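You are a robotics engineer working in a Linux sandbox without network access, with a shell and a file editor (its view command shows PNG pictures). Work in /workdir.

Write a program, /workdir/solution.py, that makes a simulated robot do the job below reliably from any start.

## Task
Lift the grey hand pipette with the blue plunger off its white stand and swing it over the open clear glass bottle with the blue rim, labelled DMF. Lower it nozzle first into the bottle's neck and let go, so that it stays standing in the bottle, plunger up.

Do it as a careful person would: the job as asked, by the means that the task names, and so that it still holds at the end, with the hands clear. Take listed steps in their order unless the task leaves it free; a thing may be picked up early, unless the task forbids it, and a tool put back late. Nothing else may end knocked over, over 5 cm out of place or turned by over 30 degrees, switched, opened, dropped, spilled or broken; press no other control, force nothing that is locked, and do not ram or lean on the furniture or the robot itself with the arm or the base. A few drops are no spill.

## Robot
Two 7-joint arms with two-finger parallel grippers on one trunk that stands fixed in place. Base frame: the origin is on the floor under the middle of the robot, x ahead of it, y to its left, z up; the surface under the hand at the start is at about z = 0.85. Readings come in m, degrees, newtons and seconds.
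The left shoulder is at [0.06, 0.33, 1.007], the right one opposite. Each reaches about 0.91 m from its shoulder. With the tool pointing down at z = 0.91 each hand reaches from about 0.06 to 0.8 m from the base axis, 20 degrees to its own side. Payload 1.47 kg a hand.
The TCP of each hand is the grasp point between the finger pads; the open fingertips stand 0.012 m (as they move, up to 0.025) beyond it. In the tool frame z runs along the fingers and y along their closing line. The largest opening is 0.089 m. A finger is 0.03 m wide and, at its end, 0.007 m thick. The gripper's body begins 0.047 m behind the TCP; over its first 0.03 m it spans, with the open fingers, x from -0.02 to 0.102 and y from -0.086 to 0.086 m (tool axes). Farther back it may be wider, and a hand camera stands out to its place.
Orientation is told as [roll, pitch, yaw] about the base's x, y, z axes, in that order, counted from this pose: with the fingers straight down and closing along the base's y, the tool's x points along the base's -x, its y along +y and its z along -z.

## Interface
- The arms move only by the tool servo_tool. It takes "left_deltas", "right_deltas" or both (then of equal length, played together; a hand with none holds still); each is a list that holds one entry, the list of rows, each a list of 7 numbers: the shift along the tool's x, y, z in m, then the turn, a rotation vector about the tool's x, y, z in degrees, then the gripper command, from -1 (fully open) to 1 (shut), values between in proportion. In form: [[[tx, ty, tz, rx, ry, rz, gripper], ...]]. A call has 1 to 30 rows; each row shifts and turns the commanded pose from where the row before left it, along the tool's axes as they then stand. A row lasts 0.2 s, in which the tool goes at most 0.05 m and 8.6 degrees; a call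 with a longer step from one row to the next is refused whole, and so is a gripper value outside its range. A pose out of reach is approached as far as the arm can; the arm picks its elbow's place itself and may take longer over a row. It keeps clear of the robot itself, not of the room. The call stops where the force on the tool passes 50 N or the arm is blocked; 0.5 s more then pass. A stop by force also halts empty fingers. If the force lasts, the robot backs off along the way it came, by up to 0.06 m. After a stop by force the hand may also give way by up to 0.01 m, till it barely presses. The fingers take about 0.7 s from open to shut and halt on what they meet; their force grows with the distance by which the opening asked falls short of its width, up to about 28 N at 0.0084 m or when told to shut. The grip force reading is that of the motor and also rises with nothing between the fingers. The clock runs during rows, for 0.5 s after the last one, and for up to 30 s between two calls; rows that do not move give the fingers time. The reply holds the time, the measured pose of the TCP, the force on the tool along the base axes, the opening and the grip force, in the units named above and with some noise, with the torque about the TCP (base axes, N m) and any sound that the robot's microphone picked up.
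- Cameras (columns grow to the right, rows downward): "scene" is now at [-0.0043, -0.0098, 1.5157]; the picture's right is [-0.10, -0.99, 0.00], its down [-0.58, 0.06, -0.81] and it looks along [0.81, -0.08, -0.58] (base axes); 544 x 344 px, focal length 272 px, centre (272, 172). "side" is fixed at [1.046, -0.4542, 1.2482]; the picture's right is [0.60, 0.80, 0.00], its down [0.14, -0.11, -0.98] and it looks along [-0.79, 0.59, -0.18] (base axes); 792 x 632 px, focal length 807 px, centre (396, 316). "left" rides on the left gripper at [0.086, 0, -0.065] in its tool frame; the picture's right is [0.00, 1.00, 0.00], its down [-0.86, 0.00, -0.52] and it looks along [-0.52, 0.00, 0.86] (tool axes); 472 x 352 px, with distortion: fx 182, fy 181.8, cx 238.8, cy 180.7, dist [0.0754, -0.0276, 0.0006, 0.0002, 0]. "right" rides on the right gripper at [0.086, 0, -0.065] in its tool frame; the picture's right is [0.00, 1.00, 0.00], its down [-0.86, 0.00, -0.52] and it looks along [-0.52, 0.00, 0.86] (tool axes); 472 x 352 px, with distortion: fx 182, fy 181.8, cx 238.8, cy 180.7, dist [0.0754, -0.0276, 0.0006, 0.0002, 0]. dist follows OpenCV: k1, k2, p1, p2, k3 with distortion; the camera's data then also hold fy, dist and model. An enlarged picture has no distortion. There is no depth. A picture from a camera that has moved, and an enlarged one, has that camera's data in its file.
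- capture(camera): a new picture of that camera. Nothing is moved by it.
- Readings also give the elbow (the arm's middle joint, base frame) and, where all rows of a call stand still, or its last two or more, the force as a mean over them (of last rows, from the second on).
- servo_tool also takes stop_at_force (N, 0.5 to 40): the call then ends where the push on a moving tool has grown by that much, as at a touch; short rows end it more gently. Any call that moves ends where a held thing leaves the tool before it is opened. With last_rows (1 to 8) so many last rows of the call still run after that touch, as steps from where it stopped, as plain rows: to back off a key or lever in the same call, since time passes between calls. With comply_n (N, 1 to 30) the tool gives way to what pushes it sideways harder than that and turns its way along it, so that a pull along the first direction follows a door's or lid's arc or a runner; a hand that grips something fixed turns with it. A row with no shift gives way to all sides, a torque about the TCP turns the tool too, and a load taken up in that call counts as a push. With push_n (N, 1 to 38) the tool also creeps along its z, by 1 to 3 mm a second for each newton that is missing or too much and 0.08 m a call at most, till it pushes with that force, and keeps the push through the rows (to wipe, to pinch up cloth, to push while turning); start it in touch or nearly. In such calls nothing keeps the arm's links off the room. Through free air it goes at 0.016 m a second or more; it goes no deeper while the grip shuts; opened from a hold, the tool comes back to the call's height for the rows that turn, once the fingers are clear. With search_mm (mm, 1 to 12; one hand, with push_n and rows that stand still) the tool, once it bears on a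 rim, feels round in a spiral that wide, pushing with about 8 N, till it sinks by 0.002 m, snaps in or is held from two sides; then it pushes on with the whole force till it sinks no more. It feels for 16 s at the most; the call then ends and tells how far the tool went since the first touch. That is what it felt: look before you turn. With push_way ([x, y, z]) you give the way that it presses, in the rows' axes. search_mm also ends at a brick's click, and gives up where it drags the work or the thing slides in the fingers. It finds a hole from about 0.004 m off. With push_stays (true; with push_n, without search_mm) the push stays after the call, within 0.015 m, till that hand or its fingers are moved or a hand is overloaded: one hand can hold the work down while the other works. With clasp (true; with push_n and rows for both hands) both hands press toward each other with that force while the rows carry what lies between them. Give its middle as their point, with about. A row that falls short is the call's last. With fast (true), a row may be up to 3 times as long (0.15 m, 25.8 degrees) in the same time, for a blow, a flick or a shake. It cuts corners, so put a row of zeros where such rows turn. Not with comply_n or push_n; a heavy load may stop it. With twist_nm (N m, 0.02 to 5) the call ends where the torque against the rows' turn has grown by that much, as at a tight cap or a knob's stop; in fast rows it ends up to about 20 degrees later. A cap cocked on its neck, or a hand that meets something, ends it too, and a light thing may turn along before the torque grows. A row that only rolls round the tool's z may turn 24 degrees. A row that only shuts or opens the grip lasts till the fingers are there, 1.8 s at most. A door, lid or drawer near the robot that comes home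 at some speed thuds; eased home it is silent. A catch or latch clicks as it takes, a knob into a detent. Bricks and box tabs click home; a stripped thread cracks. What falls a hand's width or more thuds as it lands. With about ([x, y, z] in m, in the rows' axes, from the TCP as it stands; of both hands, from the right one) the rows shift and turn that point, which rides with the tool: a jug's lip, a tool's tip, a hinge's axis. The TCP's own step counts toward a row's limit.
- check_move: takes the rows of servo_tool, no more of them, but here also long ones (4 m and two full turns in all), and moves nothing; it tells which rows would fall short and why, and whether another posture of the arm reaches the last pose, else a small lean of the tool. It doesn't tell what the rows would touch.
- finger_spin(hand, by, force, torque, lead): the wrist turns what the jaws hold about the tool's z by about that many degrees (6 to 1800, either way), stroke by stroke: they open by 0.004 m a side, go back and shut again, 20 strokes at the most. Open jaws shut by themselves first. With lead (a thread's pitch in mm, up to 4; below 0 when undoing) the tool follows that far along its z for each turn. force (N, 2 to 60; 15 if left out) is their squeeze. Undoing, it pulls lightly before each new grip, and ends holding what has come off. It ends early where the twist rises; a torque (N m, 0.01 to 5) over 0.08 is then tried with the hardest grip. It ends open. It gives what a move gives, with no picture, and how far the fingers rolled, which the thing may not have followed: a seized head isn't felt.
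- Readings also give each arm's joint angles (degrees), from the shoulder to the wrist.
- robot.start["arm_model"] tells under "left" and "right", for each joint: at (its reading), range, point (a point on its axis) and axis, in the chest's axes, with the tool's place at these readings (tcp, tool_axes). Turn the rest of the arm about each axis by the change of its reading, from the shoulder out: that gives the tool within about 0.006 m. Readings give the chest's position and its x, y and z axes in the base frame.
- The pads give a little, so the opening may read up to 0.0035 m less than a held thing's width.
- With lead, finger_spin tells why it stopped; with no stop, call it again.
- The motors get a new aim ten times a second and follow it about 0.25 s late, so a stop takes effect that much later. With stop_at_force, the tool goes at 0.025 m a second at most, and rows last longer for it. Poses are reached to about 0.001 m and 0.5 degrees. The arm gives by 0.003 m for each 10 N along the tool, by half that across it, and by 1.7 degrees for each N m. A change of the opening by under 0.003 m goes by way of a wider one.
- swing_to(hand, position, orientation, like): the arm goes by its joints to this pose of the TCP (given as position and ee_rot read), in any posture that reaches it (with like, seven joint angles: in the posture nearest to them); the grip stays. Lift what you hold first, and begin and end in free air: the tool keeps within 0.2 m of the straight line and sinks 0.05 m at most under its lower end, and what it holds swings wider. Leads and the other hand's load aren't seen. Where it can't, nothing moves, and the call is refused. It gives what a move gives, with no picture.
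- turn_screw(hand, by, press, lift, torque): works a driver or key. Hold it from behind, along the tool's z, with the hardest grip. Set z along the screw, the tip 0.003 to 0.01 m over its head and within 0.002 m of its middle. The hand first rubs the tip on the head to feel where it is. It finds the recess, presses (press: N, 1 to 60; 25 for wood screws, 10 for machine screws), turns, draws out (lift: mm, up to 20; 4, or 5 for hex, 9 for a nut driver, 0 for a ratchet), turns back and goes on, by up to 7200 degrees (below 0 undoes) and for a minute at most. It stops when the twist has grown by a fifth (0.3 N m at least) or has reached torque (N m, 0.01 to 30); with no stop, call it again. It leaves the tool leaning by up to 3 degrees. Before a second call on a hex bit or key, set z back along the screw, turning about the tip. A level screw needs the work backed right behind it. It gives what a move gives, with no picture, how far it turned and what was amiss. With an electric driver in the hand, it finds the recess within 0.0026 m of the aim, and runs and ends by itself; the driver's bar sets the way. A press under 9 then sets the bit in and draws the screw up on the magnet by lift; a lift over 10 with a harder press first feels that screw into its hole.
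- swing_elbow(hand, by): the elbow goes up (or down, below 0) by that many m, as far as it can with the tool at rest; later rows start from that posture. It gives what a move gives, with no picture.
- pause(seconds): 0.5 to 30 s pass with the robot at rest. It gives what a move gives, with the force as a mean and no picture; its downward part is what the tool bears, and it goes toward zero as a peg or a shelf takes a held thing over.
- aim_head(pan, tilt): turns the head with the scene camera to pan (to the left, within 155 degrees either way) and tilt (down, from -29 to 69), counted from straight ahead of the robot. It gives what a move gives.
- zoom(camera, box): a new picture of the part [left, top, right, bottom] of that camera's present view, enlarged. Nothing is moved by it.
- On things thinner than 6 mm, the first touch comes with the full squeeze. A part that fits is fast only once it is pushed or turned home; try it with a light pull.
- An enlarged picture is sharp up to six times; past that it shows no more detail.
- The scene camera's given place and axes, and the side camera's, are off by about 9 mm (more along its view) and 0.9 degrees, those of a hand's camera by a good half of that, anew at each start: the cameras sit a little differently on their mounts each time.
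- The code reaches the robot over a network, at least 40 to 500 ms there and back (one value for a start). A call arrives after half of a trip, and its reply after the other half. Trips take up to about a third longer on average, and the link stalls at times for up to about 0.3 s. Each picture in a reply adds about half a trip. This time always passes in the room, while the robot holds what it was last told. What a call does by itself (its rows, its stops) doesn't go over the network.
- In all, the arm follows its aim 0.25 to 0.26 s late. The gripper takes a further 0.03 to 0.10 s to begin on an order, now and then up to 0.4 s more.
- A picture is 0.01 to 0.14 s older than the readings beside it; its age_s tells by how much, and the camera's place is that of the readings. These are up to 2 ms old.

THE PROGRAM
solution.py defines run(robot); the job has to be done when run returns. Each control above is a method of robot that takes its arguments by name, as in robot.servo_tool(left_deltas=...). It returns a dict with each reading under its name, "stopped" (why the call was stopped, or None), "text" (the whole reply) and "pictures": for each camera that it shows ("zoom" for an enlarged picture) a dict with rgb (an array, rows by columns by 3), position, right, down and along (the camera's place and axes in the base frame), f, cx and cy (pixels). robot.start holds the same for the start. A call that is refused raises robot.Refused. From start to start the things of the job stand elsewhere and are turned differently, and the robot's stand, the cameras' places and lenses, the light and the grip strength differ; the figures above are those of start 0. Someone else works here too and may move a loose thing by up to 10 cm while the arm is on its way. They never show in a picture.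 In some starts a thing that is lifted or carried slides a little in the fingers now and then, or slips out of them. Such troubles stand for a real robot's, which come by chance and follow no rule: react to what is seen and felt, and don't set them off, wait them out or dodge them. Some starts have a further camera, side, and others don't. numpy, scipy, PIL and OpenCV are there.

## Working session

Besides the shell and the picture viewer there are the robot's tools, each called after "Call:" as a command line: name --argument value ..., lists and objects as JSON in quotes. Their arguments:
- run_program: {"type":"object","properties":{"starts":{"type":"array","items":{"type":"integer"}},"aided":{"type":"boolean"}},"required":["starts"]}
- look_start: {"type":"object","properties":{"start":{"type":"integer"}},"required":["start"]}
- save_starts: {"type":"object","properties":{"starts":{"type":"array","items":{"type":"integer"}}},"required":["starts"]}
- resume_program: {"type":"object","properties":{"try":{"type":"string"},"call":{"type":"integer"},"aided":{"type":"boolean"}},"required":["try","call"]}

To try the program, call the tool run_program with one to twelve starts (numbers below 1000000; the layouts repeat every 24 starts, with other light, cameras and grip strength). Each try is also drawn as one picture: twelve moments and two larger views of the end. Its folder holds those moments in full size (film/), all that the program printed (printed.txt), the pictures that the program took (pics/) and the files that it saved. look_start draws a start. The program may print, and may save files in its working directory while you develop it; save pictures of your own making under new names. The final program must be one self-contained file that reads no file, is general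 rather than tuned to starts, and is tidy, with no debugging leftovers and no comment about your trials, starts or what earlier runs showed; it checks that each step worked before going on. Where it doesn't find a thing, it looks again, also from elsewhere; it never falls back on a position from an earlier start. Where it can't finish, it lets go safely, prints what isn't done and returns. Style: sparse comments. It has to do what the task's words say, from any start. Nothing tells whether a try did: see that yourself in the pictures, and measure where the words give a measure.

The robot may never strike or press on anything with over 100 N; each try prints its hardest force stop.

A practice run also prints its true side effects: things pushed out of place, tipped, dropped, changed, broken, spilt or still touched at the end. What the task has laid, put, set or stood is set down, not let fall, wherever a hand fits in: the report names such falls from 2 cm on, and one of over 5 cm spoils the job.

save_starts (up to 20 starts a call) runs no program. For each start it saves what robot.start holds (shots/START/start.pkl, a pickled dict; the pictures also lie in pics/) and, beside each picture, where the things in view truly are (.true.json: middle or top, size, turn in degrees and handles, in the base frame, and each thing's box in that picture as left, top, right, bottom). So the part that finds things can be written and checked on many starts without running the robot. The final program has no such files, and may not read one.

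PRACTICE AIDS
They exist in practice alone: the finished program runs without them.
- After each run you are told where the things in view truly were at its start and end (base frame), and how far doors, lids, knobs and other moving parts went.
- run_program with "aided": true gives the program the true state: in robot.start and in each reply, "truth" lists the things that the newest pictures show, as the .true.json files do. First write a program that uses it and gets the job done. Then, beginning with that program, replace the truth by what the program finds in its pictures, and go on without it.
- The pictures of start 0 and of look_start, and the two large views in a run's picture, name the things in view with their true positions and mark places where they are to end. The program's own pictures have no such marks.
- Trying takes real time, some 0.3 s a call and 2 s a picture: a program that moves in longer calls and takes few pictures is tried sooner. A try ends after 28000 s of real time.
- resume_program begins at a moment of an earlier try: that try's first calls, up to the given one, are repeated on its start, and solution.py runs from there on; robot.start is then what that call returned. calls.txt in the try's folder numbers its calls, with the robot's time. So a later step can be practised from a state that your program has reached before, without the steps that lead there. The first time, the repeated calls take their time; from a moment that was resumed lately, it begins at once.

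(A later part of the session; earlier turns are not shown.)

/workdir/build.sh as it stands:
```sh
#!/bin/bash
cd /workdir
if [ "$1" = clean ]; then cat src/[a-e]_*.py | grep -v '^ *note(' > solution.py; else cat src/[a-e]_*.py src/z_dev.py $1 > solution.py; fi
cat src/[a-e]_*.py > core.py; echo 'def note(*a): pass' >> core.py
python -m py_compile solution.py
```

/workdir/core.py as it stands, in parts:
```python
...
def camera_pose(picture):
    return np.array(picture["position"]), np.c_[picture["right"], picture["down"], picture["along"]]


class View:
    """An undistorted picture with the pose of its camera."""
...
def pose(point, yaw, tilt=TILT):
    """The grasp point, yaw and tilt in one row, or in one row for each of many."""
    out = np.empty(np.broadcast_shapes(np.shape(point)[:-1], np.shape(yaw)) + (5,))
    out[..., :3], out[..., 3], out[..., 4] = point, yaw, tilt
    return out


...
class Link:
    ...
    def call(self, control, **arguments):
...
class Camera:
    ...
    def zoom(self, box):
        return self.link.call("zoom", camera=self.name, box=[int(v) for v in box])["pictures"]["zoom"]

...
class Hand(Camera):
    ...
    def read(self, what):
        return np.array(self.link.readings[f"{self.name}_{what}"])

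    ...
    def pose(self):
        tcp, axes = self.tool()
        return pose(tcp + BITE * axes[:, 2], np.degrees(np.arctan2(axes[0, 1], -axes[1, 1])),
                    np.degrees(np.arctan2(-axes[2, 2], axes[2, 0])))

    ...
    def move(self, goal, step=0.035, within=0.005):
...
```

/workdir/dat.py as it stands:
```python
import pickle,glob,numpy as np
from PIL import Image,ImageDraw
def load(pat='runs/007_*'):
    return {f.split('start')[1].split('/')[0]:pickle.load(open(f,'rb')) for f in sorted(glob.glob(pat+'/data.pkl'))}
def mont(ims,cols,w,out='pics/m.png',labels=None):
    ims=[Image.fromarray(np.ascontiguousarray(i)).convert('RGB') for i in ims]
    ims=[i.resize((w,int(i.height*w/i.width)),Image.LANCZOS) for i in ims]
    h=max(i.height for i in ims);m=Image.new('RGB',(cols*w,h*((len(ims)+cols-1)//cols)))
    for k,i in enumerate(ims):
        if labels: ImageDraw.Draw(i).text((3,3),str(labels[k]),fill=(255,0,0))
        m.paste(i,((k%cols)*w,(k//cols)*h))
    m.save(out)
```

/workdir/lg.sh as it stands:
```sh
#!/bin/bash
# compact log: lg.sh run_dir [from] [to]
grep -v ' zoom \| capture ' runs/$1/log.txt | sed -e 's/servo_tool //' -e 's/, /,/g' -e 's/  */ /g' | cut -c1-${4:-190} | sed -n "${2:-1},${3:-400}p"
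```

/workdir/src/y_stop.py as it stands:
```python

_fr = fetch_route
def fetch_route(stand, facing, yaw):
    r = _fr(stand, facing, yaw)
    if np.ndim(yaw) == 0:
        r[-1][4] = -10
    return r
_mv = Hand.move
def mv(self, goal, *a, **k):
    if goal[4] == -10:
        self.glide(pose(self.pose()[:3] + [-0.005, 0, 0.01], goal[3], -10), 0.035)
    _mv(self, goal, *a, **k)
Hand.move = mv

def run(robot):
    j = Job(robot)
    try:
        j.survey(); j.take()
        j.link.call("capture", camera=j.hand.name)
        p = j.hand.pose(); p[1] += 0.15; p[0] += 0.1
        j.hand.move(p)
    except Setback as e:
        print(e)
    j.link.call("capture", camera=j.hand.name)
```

Call:
run_program --starts '[25,34]'

```text
start 25: the program ran to its end; ended at 33 s after 31 calls; force stops 0; side effects: hand pipette is still touched; picture: runs/016_start25/film.png
truly, at the start (base frame, m): hand pipette middle [0.5, -0.07, 0.985], turned -90.0 degrees; glass bottle middle [0.561, 0.291, 0.921], turned 88.0 degrees; pipette plunger middle [0.5, -0.07, 1.096], slid to -0.0 (shut 0.0, open 0.014); pipette stand middle [0.5, -0.07, 0.959], turned -90.0 degrees
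truly, at the end (base frame, m): hand pipette middle [0.473, -0.071, 0.978], turned -91.0 degrees; glass bottle middle [0.561, 0.291, 0.921], turned 88.0 degrees; pipette plunger middle [0.469, -0.069, 1.089], slid to -0.0 (shut 0.0, open 0.014); pipette stand middle [0.503, -0.07, 0.961], turned -90.0 degrees; sample pot cap middle [0.619, 0.104, 0.901], turned -90.0 degrees; sample pot middle [0.619, 0.104, 0.877], turned -90.0 degrees; used pipette tip middle [0.567, 0.193, 0.853], turned -160.0 degrees; glass vial middle [0.67, 0.189, 0.943], turned -77.0 degrees; tube cap middle [0.65, -0.366, 0.964], turned 175.0 degrees; glass vial middle [0.67, 0.205, 0.943], turned -64.0 degrees; tip drawer middle [0.475, -0.25, 0.716], slid to 0.0 (shut 0.0, open 0.38); glass vial middle [0.67, 0.221, 0.943], turned -101.0 degrees; sample tube middle [0.65, -0.366, 0.91], turned 175.0 degrees; glass vial middle [0.67, 0.237, 0.943], turned -88.0 degrees; tube cap middle [0.65, -0.408, 0.964], turned 175.0 degrees; glass vial middle [0.691, 0.237, 0.943], turned -85.0 degrees
truly, parts that move: pipette plunger slides from 0 (shut) to 14 (open) mm: -0 at the start, -0 to -0 on the way, -0 at the end; tip drawer slides from 0 (shut) to 380 (open) mm: 0 at the start, 0 to 0 on the way, 0 at the end
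the pipette slipped out of the fingers

start 34: the program ran to its end; ended at 42 s after 35 calls; force stops 0; side effects: hand pipette is still touched; picture: runs/016_start34/film.png
truly, at the start (base frame, m): hand pipette middle [0.55, -0.12, 0.985], turned -90.0 degrees; glass bottle middle [0.748, -0.001, 0.921], turned 99.0 degrees; pipette plunger middle [0.55, -0.12, 1.096], slid to -0.0 (shut 0.0, open 0.014); pipette stand middle [0.55, -0.12, 0.959], turned -90.0 degrees; tube cap middle [0.7, -0.416, 0.964], turned 175.0 degrees; tube cap middle [0.7, -0.458, 0.964], turned 175.0 degrees; sample pot cap middle [0.669, 0.054, 0.901], turned -90.0 degrees; sample tube middle [0.7, -0.416, 0.91], turned 175.0 degrees; tube cap middle [0.7, -0.5, 0.964], turned 175.0 degrees
truly, at the end (base frame, m): hand pipette middle [0.614, 0.03, 1.204], turned -94.0 degrees; glass bottle middle [0.748, -0.001, 0.921], turned 99.0 degrees; pipette plunger middle [0.567, 0.03, 1.304], slid to -0.0 (shut 0.0, open 0.014); glass vial middle [0.72, 0.139, 0.943], turned -77.0 degrees; sample pot cap middle [0.669, 0.054, 0.901], turned -90.0 degrees; glass vial middle [0.72, 0.155, 0.943], turned -64.0 degrees; pipette stand middle [0.55, -0.12, 0.959], turned -90.0 degrees; glass vial middle [0.72, 0.171, 0.943], turned -101.0 degrees; glass vial middle [0.72, 0.187, 0.943], turned -88.0 degrees; glass vial middle [0.72, 0.203, 0.943], turned -75.0 degrees; glass vial middle [0.741, 0.187, 0.943], turned -85.0 degrees; sample pot middle [0.669, 0.054, 0.877], turned -90.0 degrees; glass vial middle [0.72, 0.22, 0.943], turned -62.0 degrees; glass vial middle [0.741, 0.203, 0.943], turned -72.0 degrees; glass vial middle [0.761, 0.187, 0.943],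 turned -82.0 degrees; glass vial middle [0.741, 0.22, 0.943], turned -109.0 degrees
truly, parts that move: pipette plunger slides from 0 (shut) to 14 (open) mm: -0 at the start, -0 to -0 on the way, -0 at the end; tip drawer slides from 0 (shut) to 380 (open) mm: 0 at the start, 0 to 0 on the way, 0 at the end
```

```bash
cd /workdir; for s in 25 34; do echo == $s; ./lg.sh 016_start$s | tail -9 | cut -c1-230; done; python - <<'E'
import glob,numpy as np
from PIL import Image
from dat import mont
fs=sorted(glob.glob('runs/016_start25/pics/*left.png'))[-1:]+sorted(glob.glob('runs/016_start25/pics/*zoom.png'))[-1:]+sorted(glob.glob('runs/016_start34/pics/*left.png'))[-2:]
mont([np.array(Image.open(f).convert('RGB')) for f in fs],4,400,labels=[f[9:] for f in fs])
E
```

```text
== 25
24 t=26.7 l [0.4897,-0.071,1.0305] [-0.1,74.9,179.8] q[68,6,-9,123,-97,56,127] F[-0.1,0.0,-0.4] w0.0455 0.1 
25 t=27.9 l [0.4873,-0.0701,1.0292] [-0.1,75.4,-179.7] q[68,6,-9,124,-97,57,128] F[1.0,-0.4,-0.3] w0.0455 0.1 
 # find left False 1 0.926 [ 0.4996 -0.0699 1.065 ] [-0. 0. 1.] 0.963
27 t=29.4 l [0.4874,-0.07,1.029] [-0.1,75.4,-179.7] q[68,6,-9,124,-97,57,128] F[0.7,0.4,-0.8] w0.0208 22.7 
28 t=30.6 l [0.488,-0.0695,1.0337] [-0.1,74.8,179.8] q[68,5,-9,124,-97,56,126] F[-0.2,-0.1,-0.4] w0.0208 23.1 
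 # find left False 8 0.927 [ 0.5007 -0.0691 1.0696] [0.006 0.0011 1. ] 0.975
 # hold 14.854 0.039 0.001
30 t=32.7 l [0.4325,-0.0698,1.0478] [-0.1,74.9,179.8] q[71,-1,-4,128,-92,62,125] F[-0.7,1.0,-0.9] w0.0 16.9 
 # SETBACK the pipette slipped out of the fingers
== 34
 # find left False 1 0.798 [ 0.5499 -0.12 1.0646] [0. 0. 1.] 0.812
27 t=31.4 l [0.5371,-0.121,1.0289] [0.1,74.7,-179.9] q[17,24,48,109,-107,68,121] F[0.6,0.3,-0.1] w0.0207 27.9 
28 t=32.6 l [0.5388,-0.1205,1.0337] [-0.2,75.2,179.8] q[17,23,48,109,-107,68,120] F[-0.3,-0.1,-0.1] w0.0207 27.5 
 # find left False 8 0.824 [ 0.551 -0.1201 1.0692] [-0.0073 0.005 1. ] 0.775
 # hold 15.217 0.039 0.001
30 t=34.9 l [0.4846,-0.1186,1.0471] [0.0,74.7,180.0] q[17,16,51,114,-100,70,121] F[-0.2,0.7,-0.8] w0.0207 27.6 
31 t=37.0 l [0.4785,-0.1193,1.0514] [179.9,79.7,-0.3] q[27,25,45,120,-124,96,135] F[0.0,1.5,-1.0] w0.0207 27.8 
32 t=39.2 l [0.4848,-0.1208,1.2379] [179.8,80.1,-0.3] q[21,7,48,109,-113,76,117] F[-0.5,-1.1,-0.3] w0.0207 27.7 
34 t=41.7 l [0.5846,0.0302,1.2381] [179.8,80.1,-0.3] q[7,-8,32,119,-123,48,132] F[0.8,-0.6,-0.6] w0.0207 27.7 
```

View /workdir/pics/m.png

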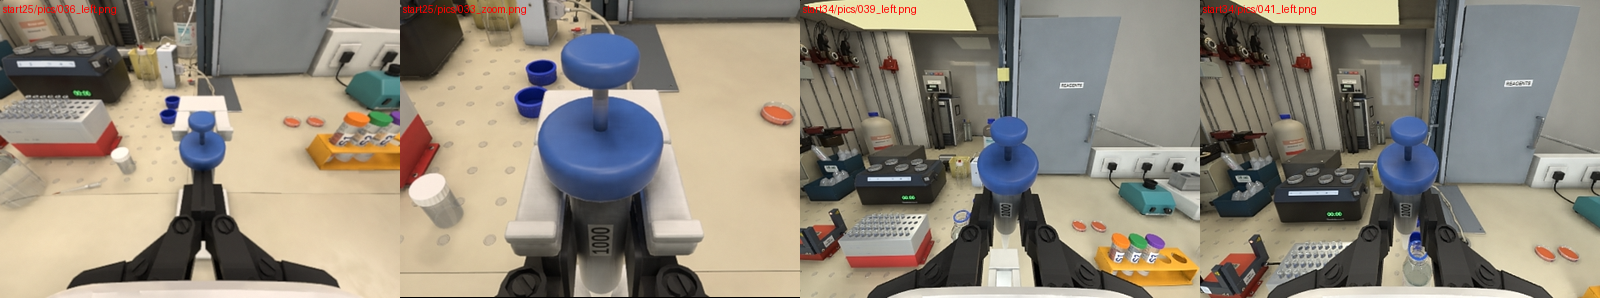

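```bash
cd /workdir && python - <<'E'
s=open('src/y_stop.py').read()
s=s.replace('''        p = j.hand.pose(); p[1] += 0.15; p[0] += 0.1
        j.hand.move(p)
''','''        for k in range(4):
            p = j.hand.pose(); p[1] += 0.2 * (-1) ** k; p[2] -= 0.1 * (-1) ** k
            j.hand.move(p)
            j.link.call("capture", camera=j.hand.name)
''')
open('src/y_stop.py','w').write(s)
E
./build.sh src/y_stop.py
```

```text
(no output)
```

Call:
run_program --starts '[25,34]'

```text
start 25: the program ran to its end; ended at 42 s after 37 calls; force stops 0; side effects: hand pipette is still touched; picture: runs/017_start25/film.png
truly, at the start (base frame, m): hand pipette middle [0.5, -0.07, 0.985], turned -90.0 degrees; glass bottle middle [0.561, 0.291, 0.921], turned 88.0 degrees; pipette plunger middle [0.5, -0.07, 1.096], slid to -0.0 (shut 0.0, open 0.014); pipette stand middle [0.5, -0.07, 0.959], turned -90.0 degrees
truly, at the end (base frame, m): hand pipette middle [0.41, -0.07, 1.168], turned -88.0 degrees; glass bottle middle [0.561, 0.291, 0.921], turned 88.0 degrees; pipette plunger middle [0.398, -0.07, 1.278], slid to -0.0 (shut 0.0, open 0.014); pipette stand middle [0.5, -0.07, 0.959], turned -90.0 degrees; sample pot cap middle [0.619, 0.104, 0.901], turned -90.0 degrees; sample pot middle [0.619, 0.104, 0.877], turned -90.0 degrees
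truly, parts that move: pipette plunger slides from 0 (shut) to 14 (open) mm: -0 at the start, -0 to -0 on the way, -0 at the end; tip drawer slides from 0 (shut) to 380 (open) mm: 0 at the start, 0 to 0 on the way, 0 at the end
the pipette slipped out of the fingers

start 34: the program ran to its end; ended at 50 s after 41 calls; force stops 0; side effects: hand pipette is still touched; picture: runs/017_start34/film.png
truly, at the start (base frame, m): hand pipette middle [0.55, -0.12, 0.985], turned -90.0 degrees; glass bottle middle [0.748, -0.001, 0.921], turned 99.0 degrees; pipette plunger middle [0.55, -0.12, 1.096], slid to -0.0 (shut 0.0, open 0.014); pipette stand middle [0.55, -0.12, 0.959], turned -90.0 degrees; tube cap middle [0.7, -0.416, 0.964], turned 175.0 degrees; tube cap middle [0.7, -0.458, 0.964], turned 175.0 degrees; sample pot cap middle [0.669, 0.054, 0.901], turned -90.0 degrees; sample tube middle [0.7, -0.416, 0.91], turned 175.0 degrees; tube cap middle [0.7, -0.5, 0.964], turned 175.0 degrees
truly, at the end (base frame, m): hand pipette middle [0.511, -0.118, 1.201], turned -84.0 degrees; glass bottle middle [0.748, -0.001, 0.921], turned 99.0 degrees; pipette plunger middle [0.464, -0.118, 1.301], slid to -0.0 (shut 0.0, open 0.014); pipette stand middle [0.55, -0.12, 0.959], turned -90.0 degrees; sample pot cap middle [0.669, 0.054, 0.901], turned -90.0 degrees; sample pot middle [0.669, 0.054, 0.877], turned -90.0 degrees
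truly, parts that move: pipette plunger slides from 0 (shut) to 14 (open) mm: -0 at the start, -0 to -0 on the way, -0 at the end; tip drawer slides from 0 (shut) to 380 (open) mm: 0 at the start, 0 to 0 on the way, 0 at the end
```

```bash
cd /workdir && for s in 25 34; do echo == $s; ./lg.sh 017_start$s | sed -n '/# hold/,$p' | cut -c1-200; done; python - <<'E'
import glob,numpy as np
from PIL import Image
from dat import mont
fs=sorted(glob.glob('runs/017_start25/pics/*left.png'))[-3:]+sorted(glob.glob('runs/017_start34/pics/*left.png'))[-1:]
mont([np.array(Image.open(f).convert('RGB')) for f in fs],4,400,labels=[f[9:] for f in fs])
E
```

```text
== 25
 # hold 14.819 0.04 0.0
30 t=32.3 l [0.4348,-0.0702,1.0468] [-0.3,75.2,179.8] q[72,0,-5,128,-92,63,125] F[0.4,0.6,-0.7] w0.0205 23.2 
31 t=34.3 l [0.4297,-0.0703,1.0512] [179.3,80.1,-0.4] q[80,10,-9,132,-109,86,144] F[-1.0,-0.1,-0.5] w0.0205 23.3 
32 t=36.5 l [0.4335,-0.0734,1.2382] [179.8,79.8,-0.4] q[77,-7,-7,122,-109,77,119] F[0.2,0.1,-1.6] w0.0205 23.0 
34 t=39.0 l [0.4356,0.13,1.1379] [179.9,79.8,-0.3] q[69,-40,-17,162,-127,74,129] F[0.9,0.2,-0.5] w0.0205 23.0 
36 t=41.5 l [0.4341,-0.07,1.2386] [179.9,79.7,-0.2] q[77,-8,-7,123,-109,77,119] F[0.0,-0.5,-1.0] w0.0093 20.6 
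 # SETBACK the pipette slipped out of the fingers
== 34
 # hold 14.68 0.04 -0.0
29 t=34.3 l [0.4839,-0.1205,1.0456] [0.7,74.8,-179.3] q[18,17,51,114,-100,70,121] F[0.1,0.6,-0.8] w0.0208 27.5 
30 t=36.4 l [0.4789,-0.1207,1.0512] [-179.2,79.8,0.6] q[28,26,45,120,-124,96,135] F[-0.1,-0.1,-0.7] w0.0208 27.4 
31 t=38.6 l [0.4851,-0.1196,1.2375] [-179.3,79.8,0.6] q[21,6,47,109,-113,76,118] F[-0.1,1.1,-0.7] w0.0208 27.9 
33 t=41.4 l [0.4834,0.0799,1.1362] [-179.2,79.8,0.6] q[13,-25,33,147,-122,55,146] F[0.4,-1.6,-0.8] w0.0205 27.7 
35 t=44.0 l [0.485,-0.1189,1.2369] [178.0,79.8,-2.2] q[20,7,48,109,-113,76,118] F[-1.5,0.2,-1.3] w0.0205 28.7 
37 t=46.8 l [0.4834,0.0813,1.1385] [-179.2,79.8,0.6] q[12,-26,34,147,-122,54,147] F[0.6,0.2,-0.7] w0.0205 28.1 
39 t=49.5 l [0.4846,-0.1181,1.2382] [-179.3,79.8,0.6] q[18,6,50,109,-113,76,117] F[0.0,0.3,-1.3] w0.0205 27.7 
```

View /workdir/pics/m.png

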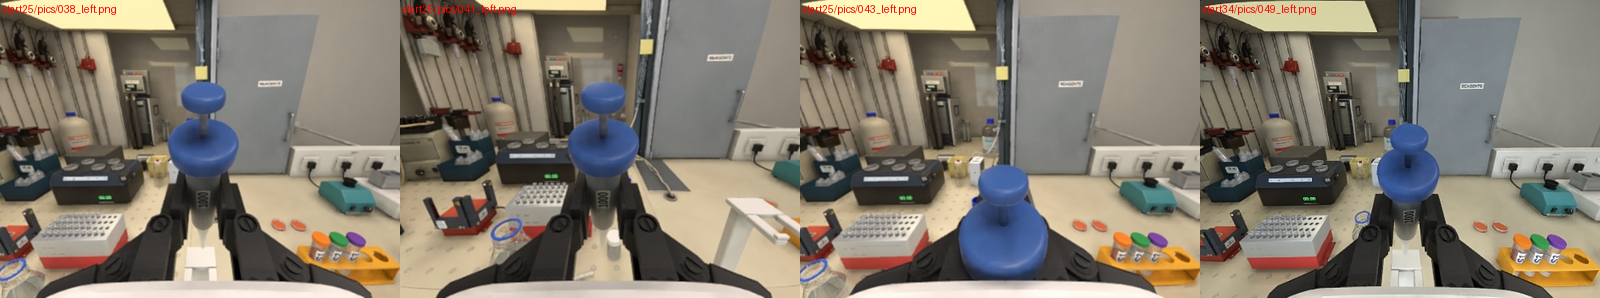

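```bash
cd /workdir && cat > rect.py <<'E'
from core import *
import json,glob,sys
from PIL import Image
from dat import mont
def rect(f,origin,u,v,ur,vr,K=5):
    cam=json.load(open(f[:-4]+'.json'));cam['rgb']=np.array(Image.open(f).convert('RGB'))
    V=View(cam,*camera_pose(cam))
    U,W=np.meshgrid(np.arange(ur[0],ur[1],1/K),np.arange(vr[1],vr[0],-1/K))
    P=origin+U[...,None]*1e-3*u+W[...,None]*1e-3*v
    d=(P-V.position)@V.axes;xy=d[...,:2]/d[...,2:]
    if cam.get('dist'):
        k1,k2=cam['dist'][:2];r2=(xy**2).sum(-1,keepdims=True);xy=xy*(1+k1*r2+k2*r2**2)
    uv=(V.centre+V.f*xy).astype(np.float32)
    im=cv2.remap(cam['rgb'],uv[...,0],uv[...,1],cv2.INTER_CUBIC)
    for a in range(ur[0],ur[1],10): cv2.line(im,((a-ur[0])*K,0),((a-ur[0])*K,im.shape[0]),(255,0,0) if a==0 else (255,200,0),1)
    for a in range(vr[0],vr[1],10): cv2.line(im,(0,(vr[1]-a)*K),(12,(vr[1]-a)*K),(255,0,0),2 if a==0 else 1)
    return im
if __name__=='__main__':
    for f in sorted(glob.glob('shots/*/pics/*side.json'))[:12]:
        c=json.load(open(f));print(f,np.round(c['position'],2))
E
python rect.py; grep -n -i "post\|lip\|neck\|prong" *.py | grep -v "^core\|^solution" | head -20
```

```text
shots/0/pics/000_side.json [ 1.05 -0.45  1.25]
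shots/1/pics/000_side.json [ 1.   -0.34  1.28]
shots/10/pics/000_side.json [ 0.98 -0.6   1.29]
shots/11/pics/000_side.json [1.16 0.43 1.34]
shots/12/pics/000_side.json [1.25 0.27 1.4 ]
shots/13/pics/000_side.json [ 0.88 -0.72  1.29]
shots/14/pics/000_side.json [ 0.89 -0.66  1.24]
shots/15/pics/000_side.json [0.94 0.54 1.26]
shots/16/pics/000_side.json [0.85 0.6  1.3 ]
shots/17/pics/000_side.json [0.85 0.56 1.27]
shots/18/pics/000_side.json [ 1.   -0.5   1.27]
shots/19/pics/000_side.json [ 0.8  -0.67  1.25]
dp.py:24:    for P in POSTURES[[0,3,2]]:
e3.py:16:            u=np.clip(u,r*W/H,W-r*W/H);v=np.clip(v,r,H-r);box=[int(u-r*W/H),int(v-r),int(u+r*W/H),int(v+r)]
kin.py:27:            q=np.clip(q+d*min(1,.3/np.abs(d).max()),s.rng[:,0],s.rng[:,1])
lib.py:25:        if w is not None: s.g[h]=float(np.clip(1-2*w/.089,-1,1))
lib.py:36:        s.g[h]=float(np.clip(1-2*w/.089,-1,1))
meas.py:11:for n,p in dict(backL=(118,466),backR=(289,531),frontR=(558,418),frontL=(250,416),seam=(415,477),pronginner=(381,461)).items(): print(n,onz(*p,1.065).round(4))
meas.py:15:B=np.array([.613,-.086,.993]); z=(B-c['position'])@c['along']; print('rim outer',205*z/c['f'],'inner',162*z/c['f'],'neck',150*z/c['f'], 'thick', 13*z/c['f']/.85)
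plan.py:35:    """Kinematics of one arm, for many postures at a time."""
plan.py:58:        """The postures that the servo finds from `q` on, and whether they are within reach."""
plan.py:82:        """The last postures along these routes, and the least room that each leaves (below 0: no way)."""
plan.py:89:                post = np.maximum(np.abs(offset - [0.011, 0, -0.11]) - [0.035, 0.023, 0.115], 0)
plan.py:91:                gaps = np.minimum(np.minimum(np.linalg.norm(post, axis=2), clutter), centres[..., 2] - .89) - radii
tp.py:7:    print(n,[(lambda p:(round(float(p[0]),4),int(np.degrees(p[1][0])),int(p[2])))(a.plan_fetch(POSTURES,pose([.43,.1*s,1.25],-15.*s,30.),np.r_[S,1.0645],0.,np.r_[B,.992])) for a,s in zip(A,(1,-1))],round(time.time()-t,1))
v2.py:28:POSTURES = np.radians([[64, -45, -14, 131, -55, 49, 55], [40, -43, 0, 134, -36, 38, 43],
v2.py:106:        shift = t[k] + np.clip(0.25 * (a - c) / np.minimum(a - 2 * b + c, -1e-6), -0.5, 0.5)
v2.py:250:    met = np.clip(np.nan_to_num(whiteness[0] - whiteness[1]) / 0.06, 0, 1).mean(axis=1)
vis.py:68:        shift = t[k] + np.clip(0.25 * (a - c) / np.minimum(a - 2 * b + c, -1e-6), -0.5, 0.5)
```

```bash
cd /workdir && ls && cat build.sh && wc -l src/*.py && cat src/a_head.py src/b_vis.py
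```

```text
__pycache__
ba.pkl
ba.py
build.sh
core.py
cs.py
dat.py
dp.py
e1.py
e2.py
e3.py
fitik.py
kin.py
lg.sh
lib.py
meas.py
mont.py
ov.py
pics
pl.py
plan.py
ps.pkl
ps.py
rect.py
runs
shots
solution.py
src
src_v1
start0
summ.py
t1.py
tp.py
tv.py
tv2.py
v2.py
vis.py
#!/bin/bash
cd /workdir
if [ "$1" = clean ]; then cat src/[a-e]_*.py | grep -v '^ *note(' > solution.py; else cat src/[a-e]_*.py src/z_dev.py $1 > solution.py; fi
cat src/[a-e]_*.py > core.py; echo 'def note(*a): pass' >> core.py
python -m py_compile solution.py
   86 src/a_head.py
  205 src/b_vis.py
  214 src/c_plan.py
  194 src/d_robot.py
  351 src/e_job.py
    6 src/y_away.py
   25 src/y_drop.py
    9 src/y_level.py
   26 src/y_stop.py
   41 src/z_dev.py
 1157 total
"""Takes the hand pipette off its stand and leaves it standing in the open DMF bottle."""

from collections import namedtuple
from itertools import product

import cv2
import numpy as np
from scipy.ndimage import gaussian_filter1d, map_coordinates
from scipy.optimize import least_squares
from scipy.spatial.transform import Rotation

UP = np.array([0.0, 0.0, 1.0])
BENCH = 0.85

# Labware, in m. The pipette's place is the middle of its collar's underside.
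FORK_HEIGHT = 0.2145
RIM_HEIGHT = 0.142
PIPETTE_LENGTH = 0.171
BODY_WIDTH = 0.021
COLLAR_RADIUS = 0.01664
LYING_SLOPE = 5.0

# The fingers hold the body from the side, under the fork.
TILT = 15.0
BITE = 0.012
GRIP_BELOW = 0.039
FULL_WIDTH = 0.089
APPROACH_WIDTH = 0.045
RELEASE_WIDTH = 0.058
CARRY_HEIGHT = BENCH + 0.39

# Joint angles to set out from; they are the same for both arms.
POSTURES = np.radians([[64, -45, -14, 131, -55, 49, 55], [40, -43, 0, 134, -36, 38, 43],
                       [88, -51, -24, 130, -70, 64, 63], [2, -50, 25, 135, 12, 32, 8]])

# The tool's tilt at which the held pipette is upright; how far the grasp point then lies
# under the collar, and how far short of the pipette's axis.
Hold = namedtuple("Hold", "tilt below short", defaults=(TILT, GRIP_BELOW, 0.0))

# A thing's place and axis, and the share of its outline that the picture bore out.
Sighting = namedtuple("Sighting", "place axis met", defaults=(0.0,))


class Setback(Exception):
    """A step did not work."""
    cost = 1


class NotFound(Setback):
    cost = 5


def unit(v):
    return v / np.linalg.norm(v, axis=-1, keepdims=True)


def turn(rotvec):
    return Rotation.from_rotvec(rotvec).as_matrix()


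def heading(yaw):
    y = np.radians(yaw)
    return np.stack([np.cos(y), np.sin(y), np.zeros_like(y)], axis=-1)


def axes_along(axis):
    across = unit(np.cross(axis, [0.6, 0.48, -0.64]))
    return np.c_[across, np.cross(axis, across), axis]


def surest(sightings):
    """The first sighting that leaves no doubt, else the best of them all, else None."""
    best = None
    for seen in filter(None, sightings):
        if seen.met > 0.75:
            return seen
        if not best or seen.met > best.met:
            best = seen
    return best


def fingertip(width):
    """How far the fingertips stand beyond the TCP at this opening."""
    return np.sqrt(0.055 ** 2 - (width / 2 - 0.009) ** 2) - 0.030


# ---------------------------------------------------------------- seeing

def circle(radius, z, n=72):
    return radius * heading(np.arange(n) * 360 / n) + z * UP


def disc(radius, low, high, fillet):
    rings = []
    for a in np.radians([0, 22, 45, 68, 90]):
        r, dz = radius - fillet * (1 - np.cos(a)), fillet * (1 - np.sin(a))
        rings += [circle(r, low + dz), circle(r, high - dz)]
    return np.vstack(rings)


def camera_pose(picture):
    return np.array(picture["position"]), np.c_[picture["right"], picture["down"], picture["along"]]


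class View:
    """An undistorted picture with the pose of its camera."""

    def __init__(self, picture, position, axes):
        self.f = picture["f"]
        self.centre = np.array([picture["cx"], picture["cy"]]) - 0.5
        self.position, self.axes = position, axes
        r, g, b = np.moveaxis(cv2.GaussianBlur(picture["rgb"].astype(np.float32), (0, 0), 0.7), 2, 0)
        self.light = (r + g + b) / 3
        self.chroma = b - (r + g) / 2
        strength = (b - np.maximum(r, g)) / (b + 20)
        # The loose screw caps are a deeper, redder blue than collar and rim.
        self.blue = ((strength > 0.2) & (g - r > 0.18 * (b - r))).astype(np.uint8)

    def project(self, points):
        d = (points - self.position) @ self.axes
        return self.centre + self.f * d[..., :2] / d[..., 2:]

    def on_level(self, pixel, z):
        ray = self.axes @ np.r_[(pixel - self.centre) / self.f, 1.0]
        return self.position + ray * (z - self.position[2]) / min(ray[2], -1e-3)

    @staticmethod
    def sample(image, pixels):
        return map_coordinates(image, [pixels[..., 1], pixels[..., 0]], order=1, cval=np.nan)

    def edges(self, image, pixels, normals, reach, step):
        """Where the image drops most along each normal, and whether it drops by `step`."""
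        t = np.arange(-reach - 3, reach + 3.01, 0.5)
        values = self.sample(image, pixels[:, None] + t[None, :, None] * normals[:, None])
        drop = -np.nan_to_num(gaussian_filter1d(values, 1.5, axis=1, order=1))
        k = 6 + drop[:, 6:-6].argmax(axis=1)
        i = np.arange(len(k))
        a, b, c = drop[i, k - 1], drop[i, k], drop[i, k + 1]
        shift = t[k] + np.clip(0.25 * (a - c) / np.minimum(a - 2 * b + c, -1e-6), -0.5, 0.5)
        return pixels + shift[:, None] * normals, values[i, k - 6] - values[i, k + 6] > step


class Shape:
    """A blue thing made of convex parts, with a round hole or without."""

    def __init__(self, parts, least_met, hole=None):
        self.parts, self.least_met, self.hole = parts, least_met, hole

    def template(self, view, place, axes):
        polygons = [cv2.convexHull(view.project(place + p @ axes.T).astype(np.float32))[:, 0]
                    for p in self.parts]
        low, high = np.vstack(polygons).min(axis=0), np.vstack(polygons).max(axis=0)
        band = max(2, int(0.14 * (high - low).max()))
        corner = np.floor(low) - band - 1
        inside = np.zeros(tuple((high - corner + band + 2).astype(int))[::-1], np.uint8)
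        for p in polygons:
            cv2.fillPoly(inside, [np.round((p - corner) * 16).astype(np.int32)], 1, shift=4)
        around = cv2.dilate(inside, np.ones((2 * band + 1,) * 2, np.uint8))
        if self.hole is not None:
            p = view.project(place + self.hole @ axes.T)
            cv2.fillPoly(inside, [np.round((p - corner) * 16).astype(np.int32)], 0, shift=4)
        around = around - inside
        weights = inside / max(inside.sum(), 1) - 1.5 * around / around.sum()
        return weights.astype(np.float32), corner

    def search(self, view, stances):
        """Scores up to 1 and sightings, best first. `stances` pairs the heights and axes to try."""
        _, _, stats, middles = cv2.connectedComponentsWithStats(view.blue)
        found = []
        for ((x, y, w, h, area), middle), (z, axis) in product(zip(stats[1:], middles[1:]), stances):
            place = view.on_level(middle, z)
            depth = (place - view.position) @ view.axes[:, 2]
            if not 0.045 < depth < 1.5 or area < 4e-5 * (view.f / depth) ** 2:
                continue
            weights, corner = self.template(view, place, axes_along(axis))
            pad = max(weights.shape)
            window = np.pad(view.blue, pad)[y:y + h + 2 * pad, x:x + w + 2 * pad]
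            match = cv2.matchTemplate(window.astype(np.float32), weights, cv2.TM_CCORR)
            _, score, _, best = cv2.minMaxLoc(match)
            shift = np.array(best) + [x - pad, y - pad] - corner
            found.append((score, Sighting(view.on_level(view.project(place) + shift, z), axis)))
        return sorted(found, key=lambda f: -f[0])

    def outline(self, view, place, axes):
        normals = circle(1, 0, 40)[:, :2]
        points = [p[(view.project(place + p @ axes.T) @ normals.T).argmax(axis=0)] for p in self.parts]
        outward = [normals] * len(points)
        if self.hole is not None:
            uv = view.project(place + self.hole @ axes.T)
            points.append(self.hole[(uv @ normals.T).argmax(axis=0)])
            outward.append(-normals)
        return np.vstack(points), np.vstack(outward)

    def fit(self, view, guess, sink, lean):
        """Fits the outline to the picture; height and lean give way by about `sink` and `lean`."""
        place, axes = guess.place, axes_along(guess.axis)
        spread = np.array([0.02, 0.02, sink, lean, lean])
        x = np.zeros(5)

        def placed(x):
            return place + x[:3], axes @ turn([x[3], x[4], 0])

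        def misfit(x, points, seen, normals):
            p, a = placed(x)
            return ((view.project(p + points @ a.T) - seen) * normals).sum(axis=1)

        scale = view.f / np.linalg.norm(place - view.position)
        for reach in (0.003, 0.002, 0.001, 0.0006):
            p, a = placed(x)
            points, normals = self.outline(view, p, a)
            seen, ok = view.edges(view.chroma, view.project(p + points @ a.T), normals,
                                  max(2.0, reach * scale), 22)
            if ok.sum() < 12:
                return guess
            data = points[ok], seen[ok], normals[ok]
            x = least_squares(lambda x: np.r_[misfit(x, *data), x / spread], x,
                              loss="soft_l1", f_scale=0.6, x_scale=spread).x
        met = (np.abs(misfit(x, *data)) < max(1.0, 0.0004 * scale)).sum() / len(points)
        p, a = placed(x)
        return Sighting(p, a[:, 2], met)


HEAD = Shape([disc(COLLAR_RADIUS, 0.0, 0.01105, 0.0021), disc(0.00826, 0.0273, 0.03324, 0.0019)], 0.52)
RIM = Shape([disc(0.02215, -0.00285, 0.0, 0.0003)], 0.42, hole=circle(0.01787, 0.0))

# A fallen pipette has its nozzle on the bench, and lies on its collar or leans on something.
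FALLEN = [(BENCH + 0.002 + PIPETTE_LENGTH * np.sin(slope), np.cos(slope) * heading(yaw) + np.sin(slope) * UP)
          for slope in np.radians([LYING_SLOPE, 22, 42, 65]) for yaw in range(0, 360, 15)]


def finger_lines(width):
    """Points on the fingers' visible edges in the tool frame, with their tangents."""
    tip, rows = fingertip(width), []
    for side in (-1, 1):
        y = side * width / 2
        rows += [[x, y, tip - 0.0007, side, 0, 0] for x in np.linspace(-0.009, 0.009, 8)]
        rows += [[-0.0154, y, tip - d, 0, 0, side] for d in np.linspace(0.006, 0.026, 8)]
        rows += [[0.015, y + side * d, tip - 0.0018, 0, 1, 0] for d in np.linspace(0.003, 0.0056, 4)]
    rows = np.array(rows)
    return rows[:, :3], rows[:, 3:]


def fit_mount(shots, position, axes):
    """The hand camera's true place on the tool, from pictures of the fingers.

    `shots` pairs each picture with its opening. Also returns the share of edges met."""
    spread = np.r_[[0.005] * 3, [np.radians(0.5)] * 3]
    views = [(View(picture, position, axes), *finger_lines(width)) for picture, width in shots]

    def misfit(x, data):
        out = []
        for view, points, seen, normals in data:
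            view.position, view.axes = position + x[:3], turn(x[3:]) @ axes
            out.append(((view.project(points) - seen) * normals).sum(axis=1))
        return np.concatenate(out)

    x = np.zeros(6)
    for reach in (0.016, 0.008, 0.003, 0.001):
        data = []
        for view, points, tangents in views:
            view.position, view.axes = position + x[:3], turn(x[3:]) @ axes
            uv = view.project(points)
            along = unit(view.project(points + 1e-4 * tangents) - uv)
            normals = np.c_[along[:, 1], -along[:, 0]]
            dark = -view.light if reach < 0.002 else -80 * np.log(view.light + 20)
            seen, ok = view.edges(dark, uv, normals, reach * view.f / 0.12, 25)
            data.append((view, points[ok], seen[ok], normals[ok]))
        x = least_squares(lambda x: np.r_[misfit(x, data), x / spread], x,
                          loss="soft_l1", f_scale=0.7, x_scale=spread).x
    met = (np.abs(misfit(x, data)) < 1.5).sum() / sum(len(v[1]) for v in views)
    return position + x[:3], turn(x[3:]) @ axes, met


def plate_yaw(view, stand):
    """The way into the fork, from the white foot plate under it, and the share of its edge met."""
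    s = np.linspace(-0.8, 0.8, 12)
    one = np.ones_like(s)
    square = np.vstack([np.c_[one, s], np.c_[-one, s], np.c_[s, one], np.c_[s, -one]])
    outward = np.trunc(square)
    yaws = np.arange(-89.0, 90.0)
    ahead, left = heading(yaws)[:, None], heading(yaws + 90)[:, None]
    whiteness = []
    for margin in (-0.004, 0.006):
        xy = square * [0.06, 0.05] + margin * outward
        points = stand - (FORK_HEIGHT - 0.008) * UP + xy[:, :1] * ahead + xy[:, 1:] * left
        whiteness.append(view.sample(view.chroma / (view.light + 20), view.project(points)))
    met = np.clip(np.nan_to_num(whiteness[0] - whiteness[1]) / 0.06, 0, 1).mean(axis=1)
    met = gaussian_filter1d(met, 3, mode="wrap")
    return yaws[met.argmax()], met.max()
```

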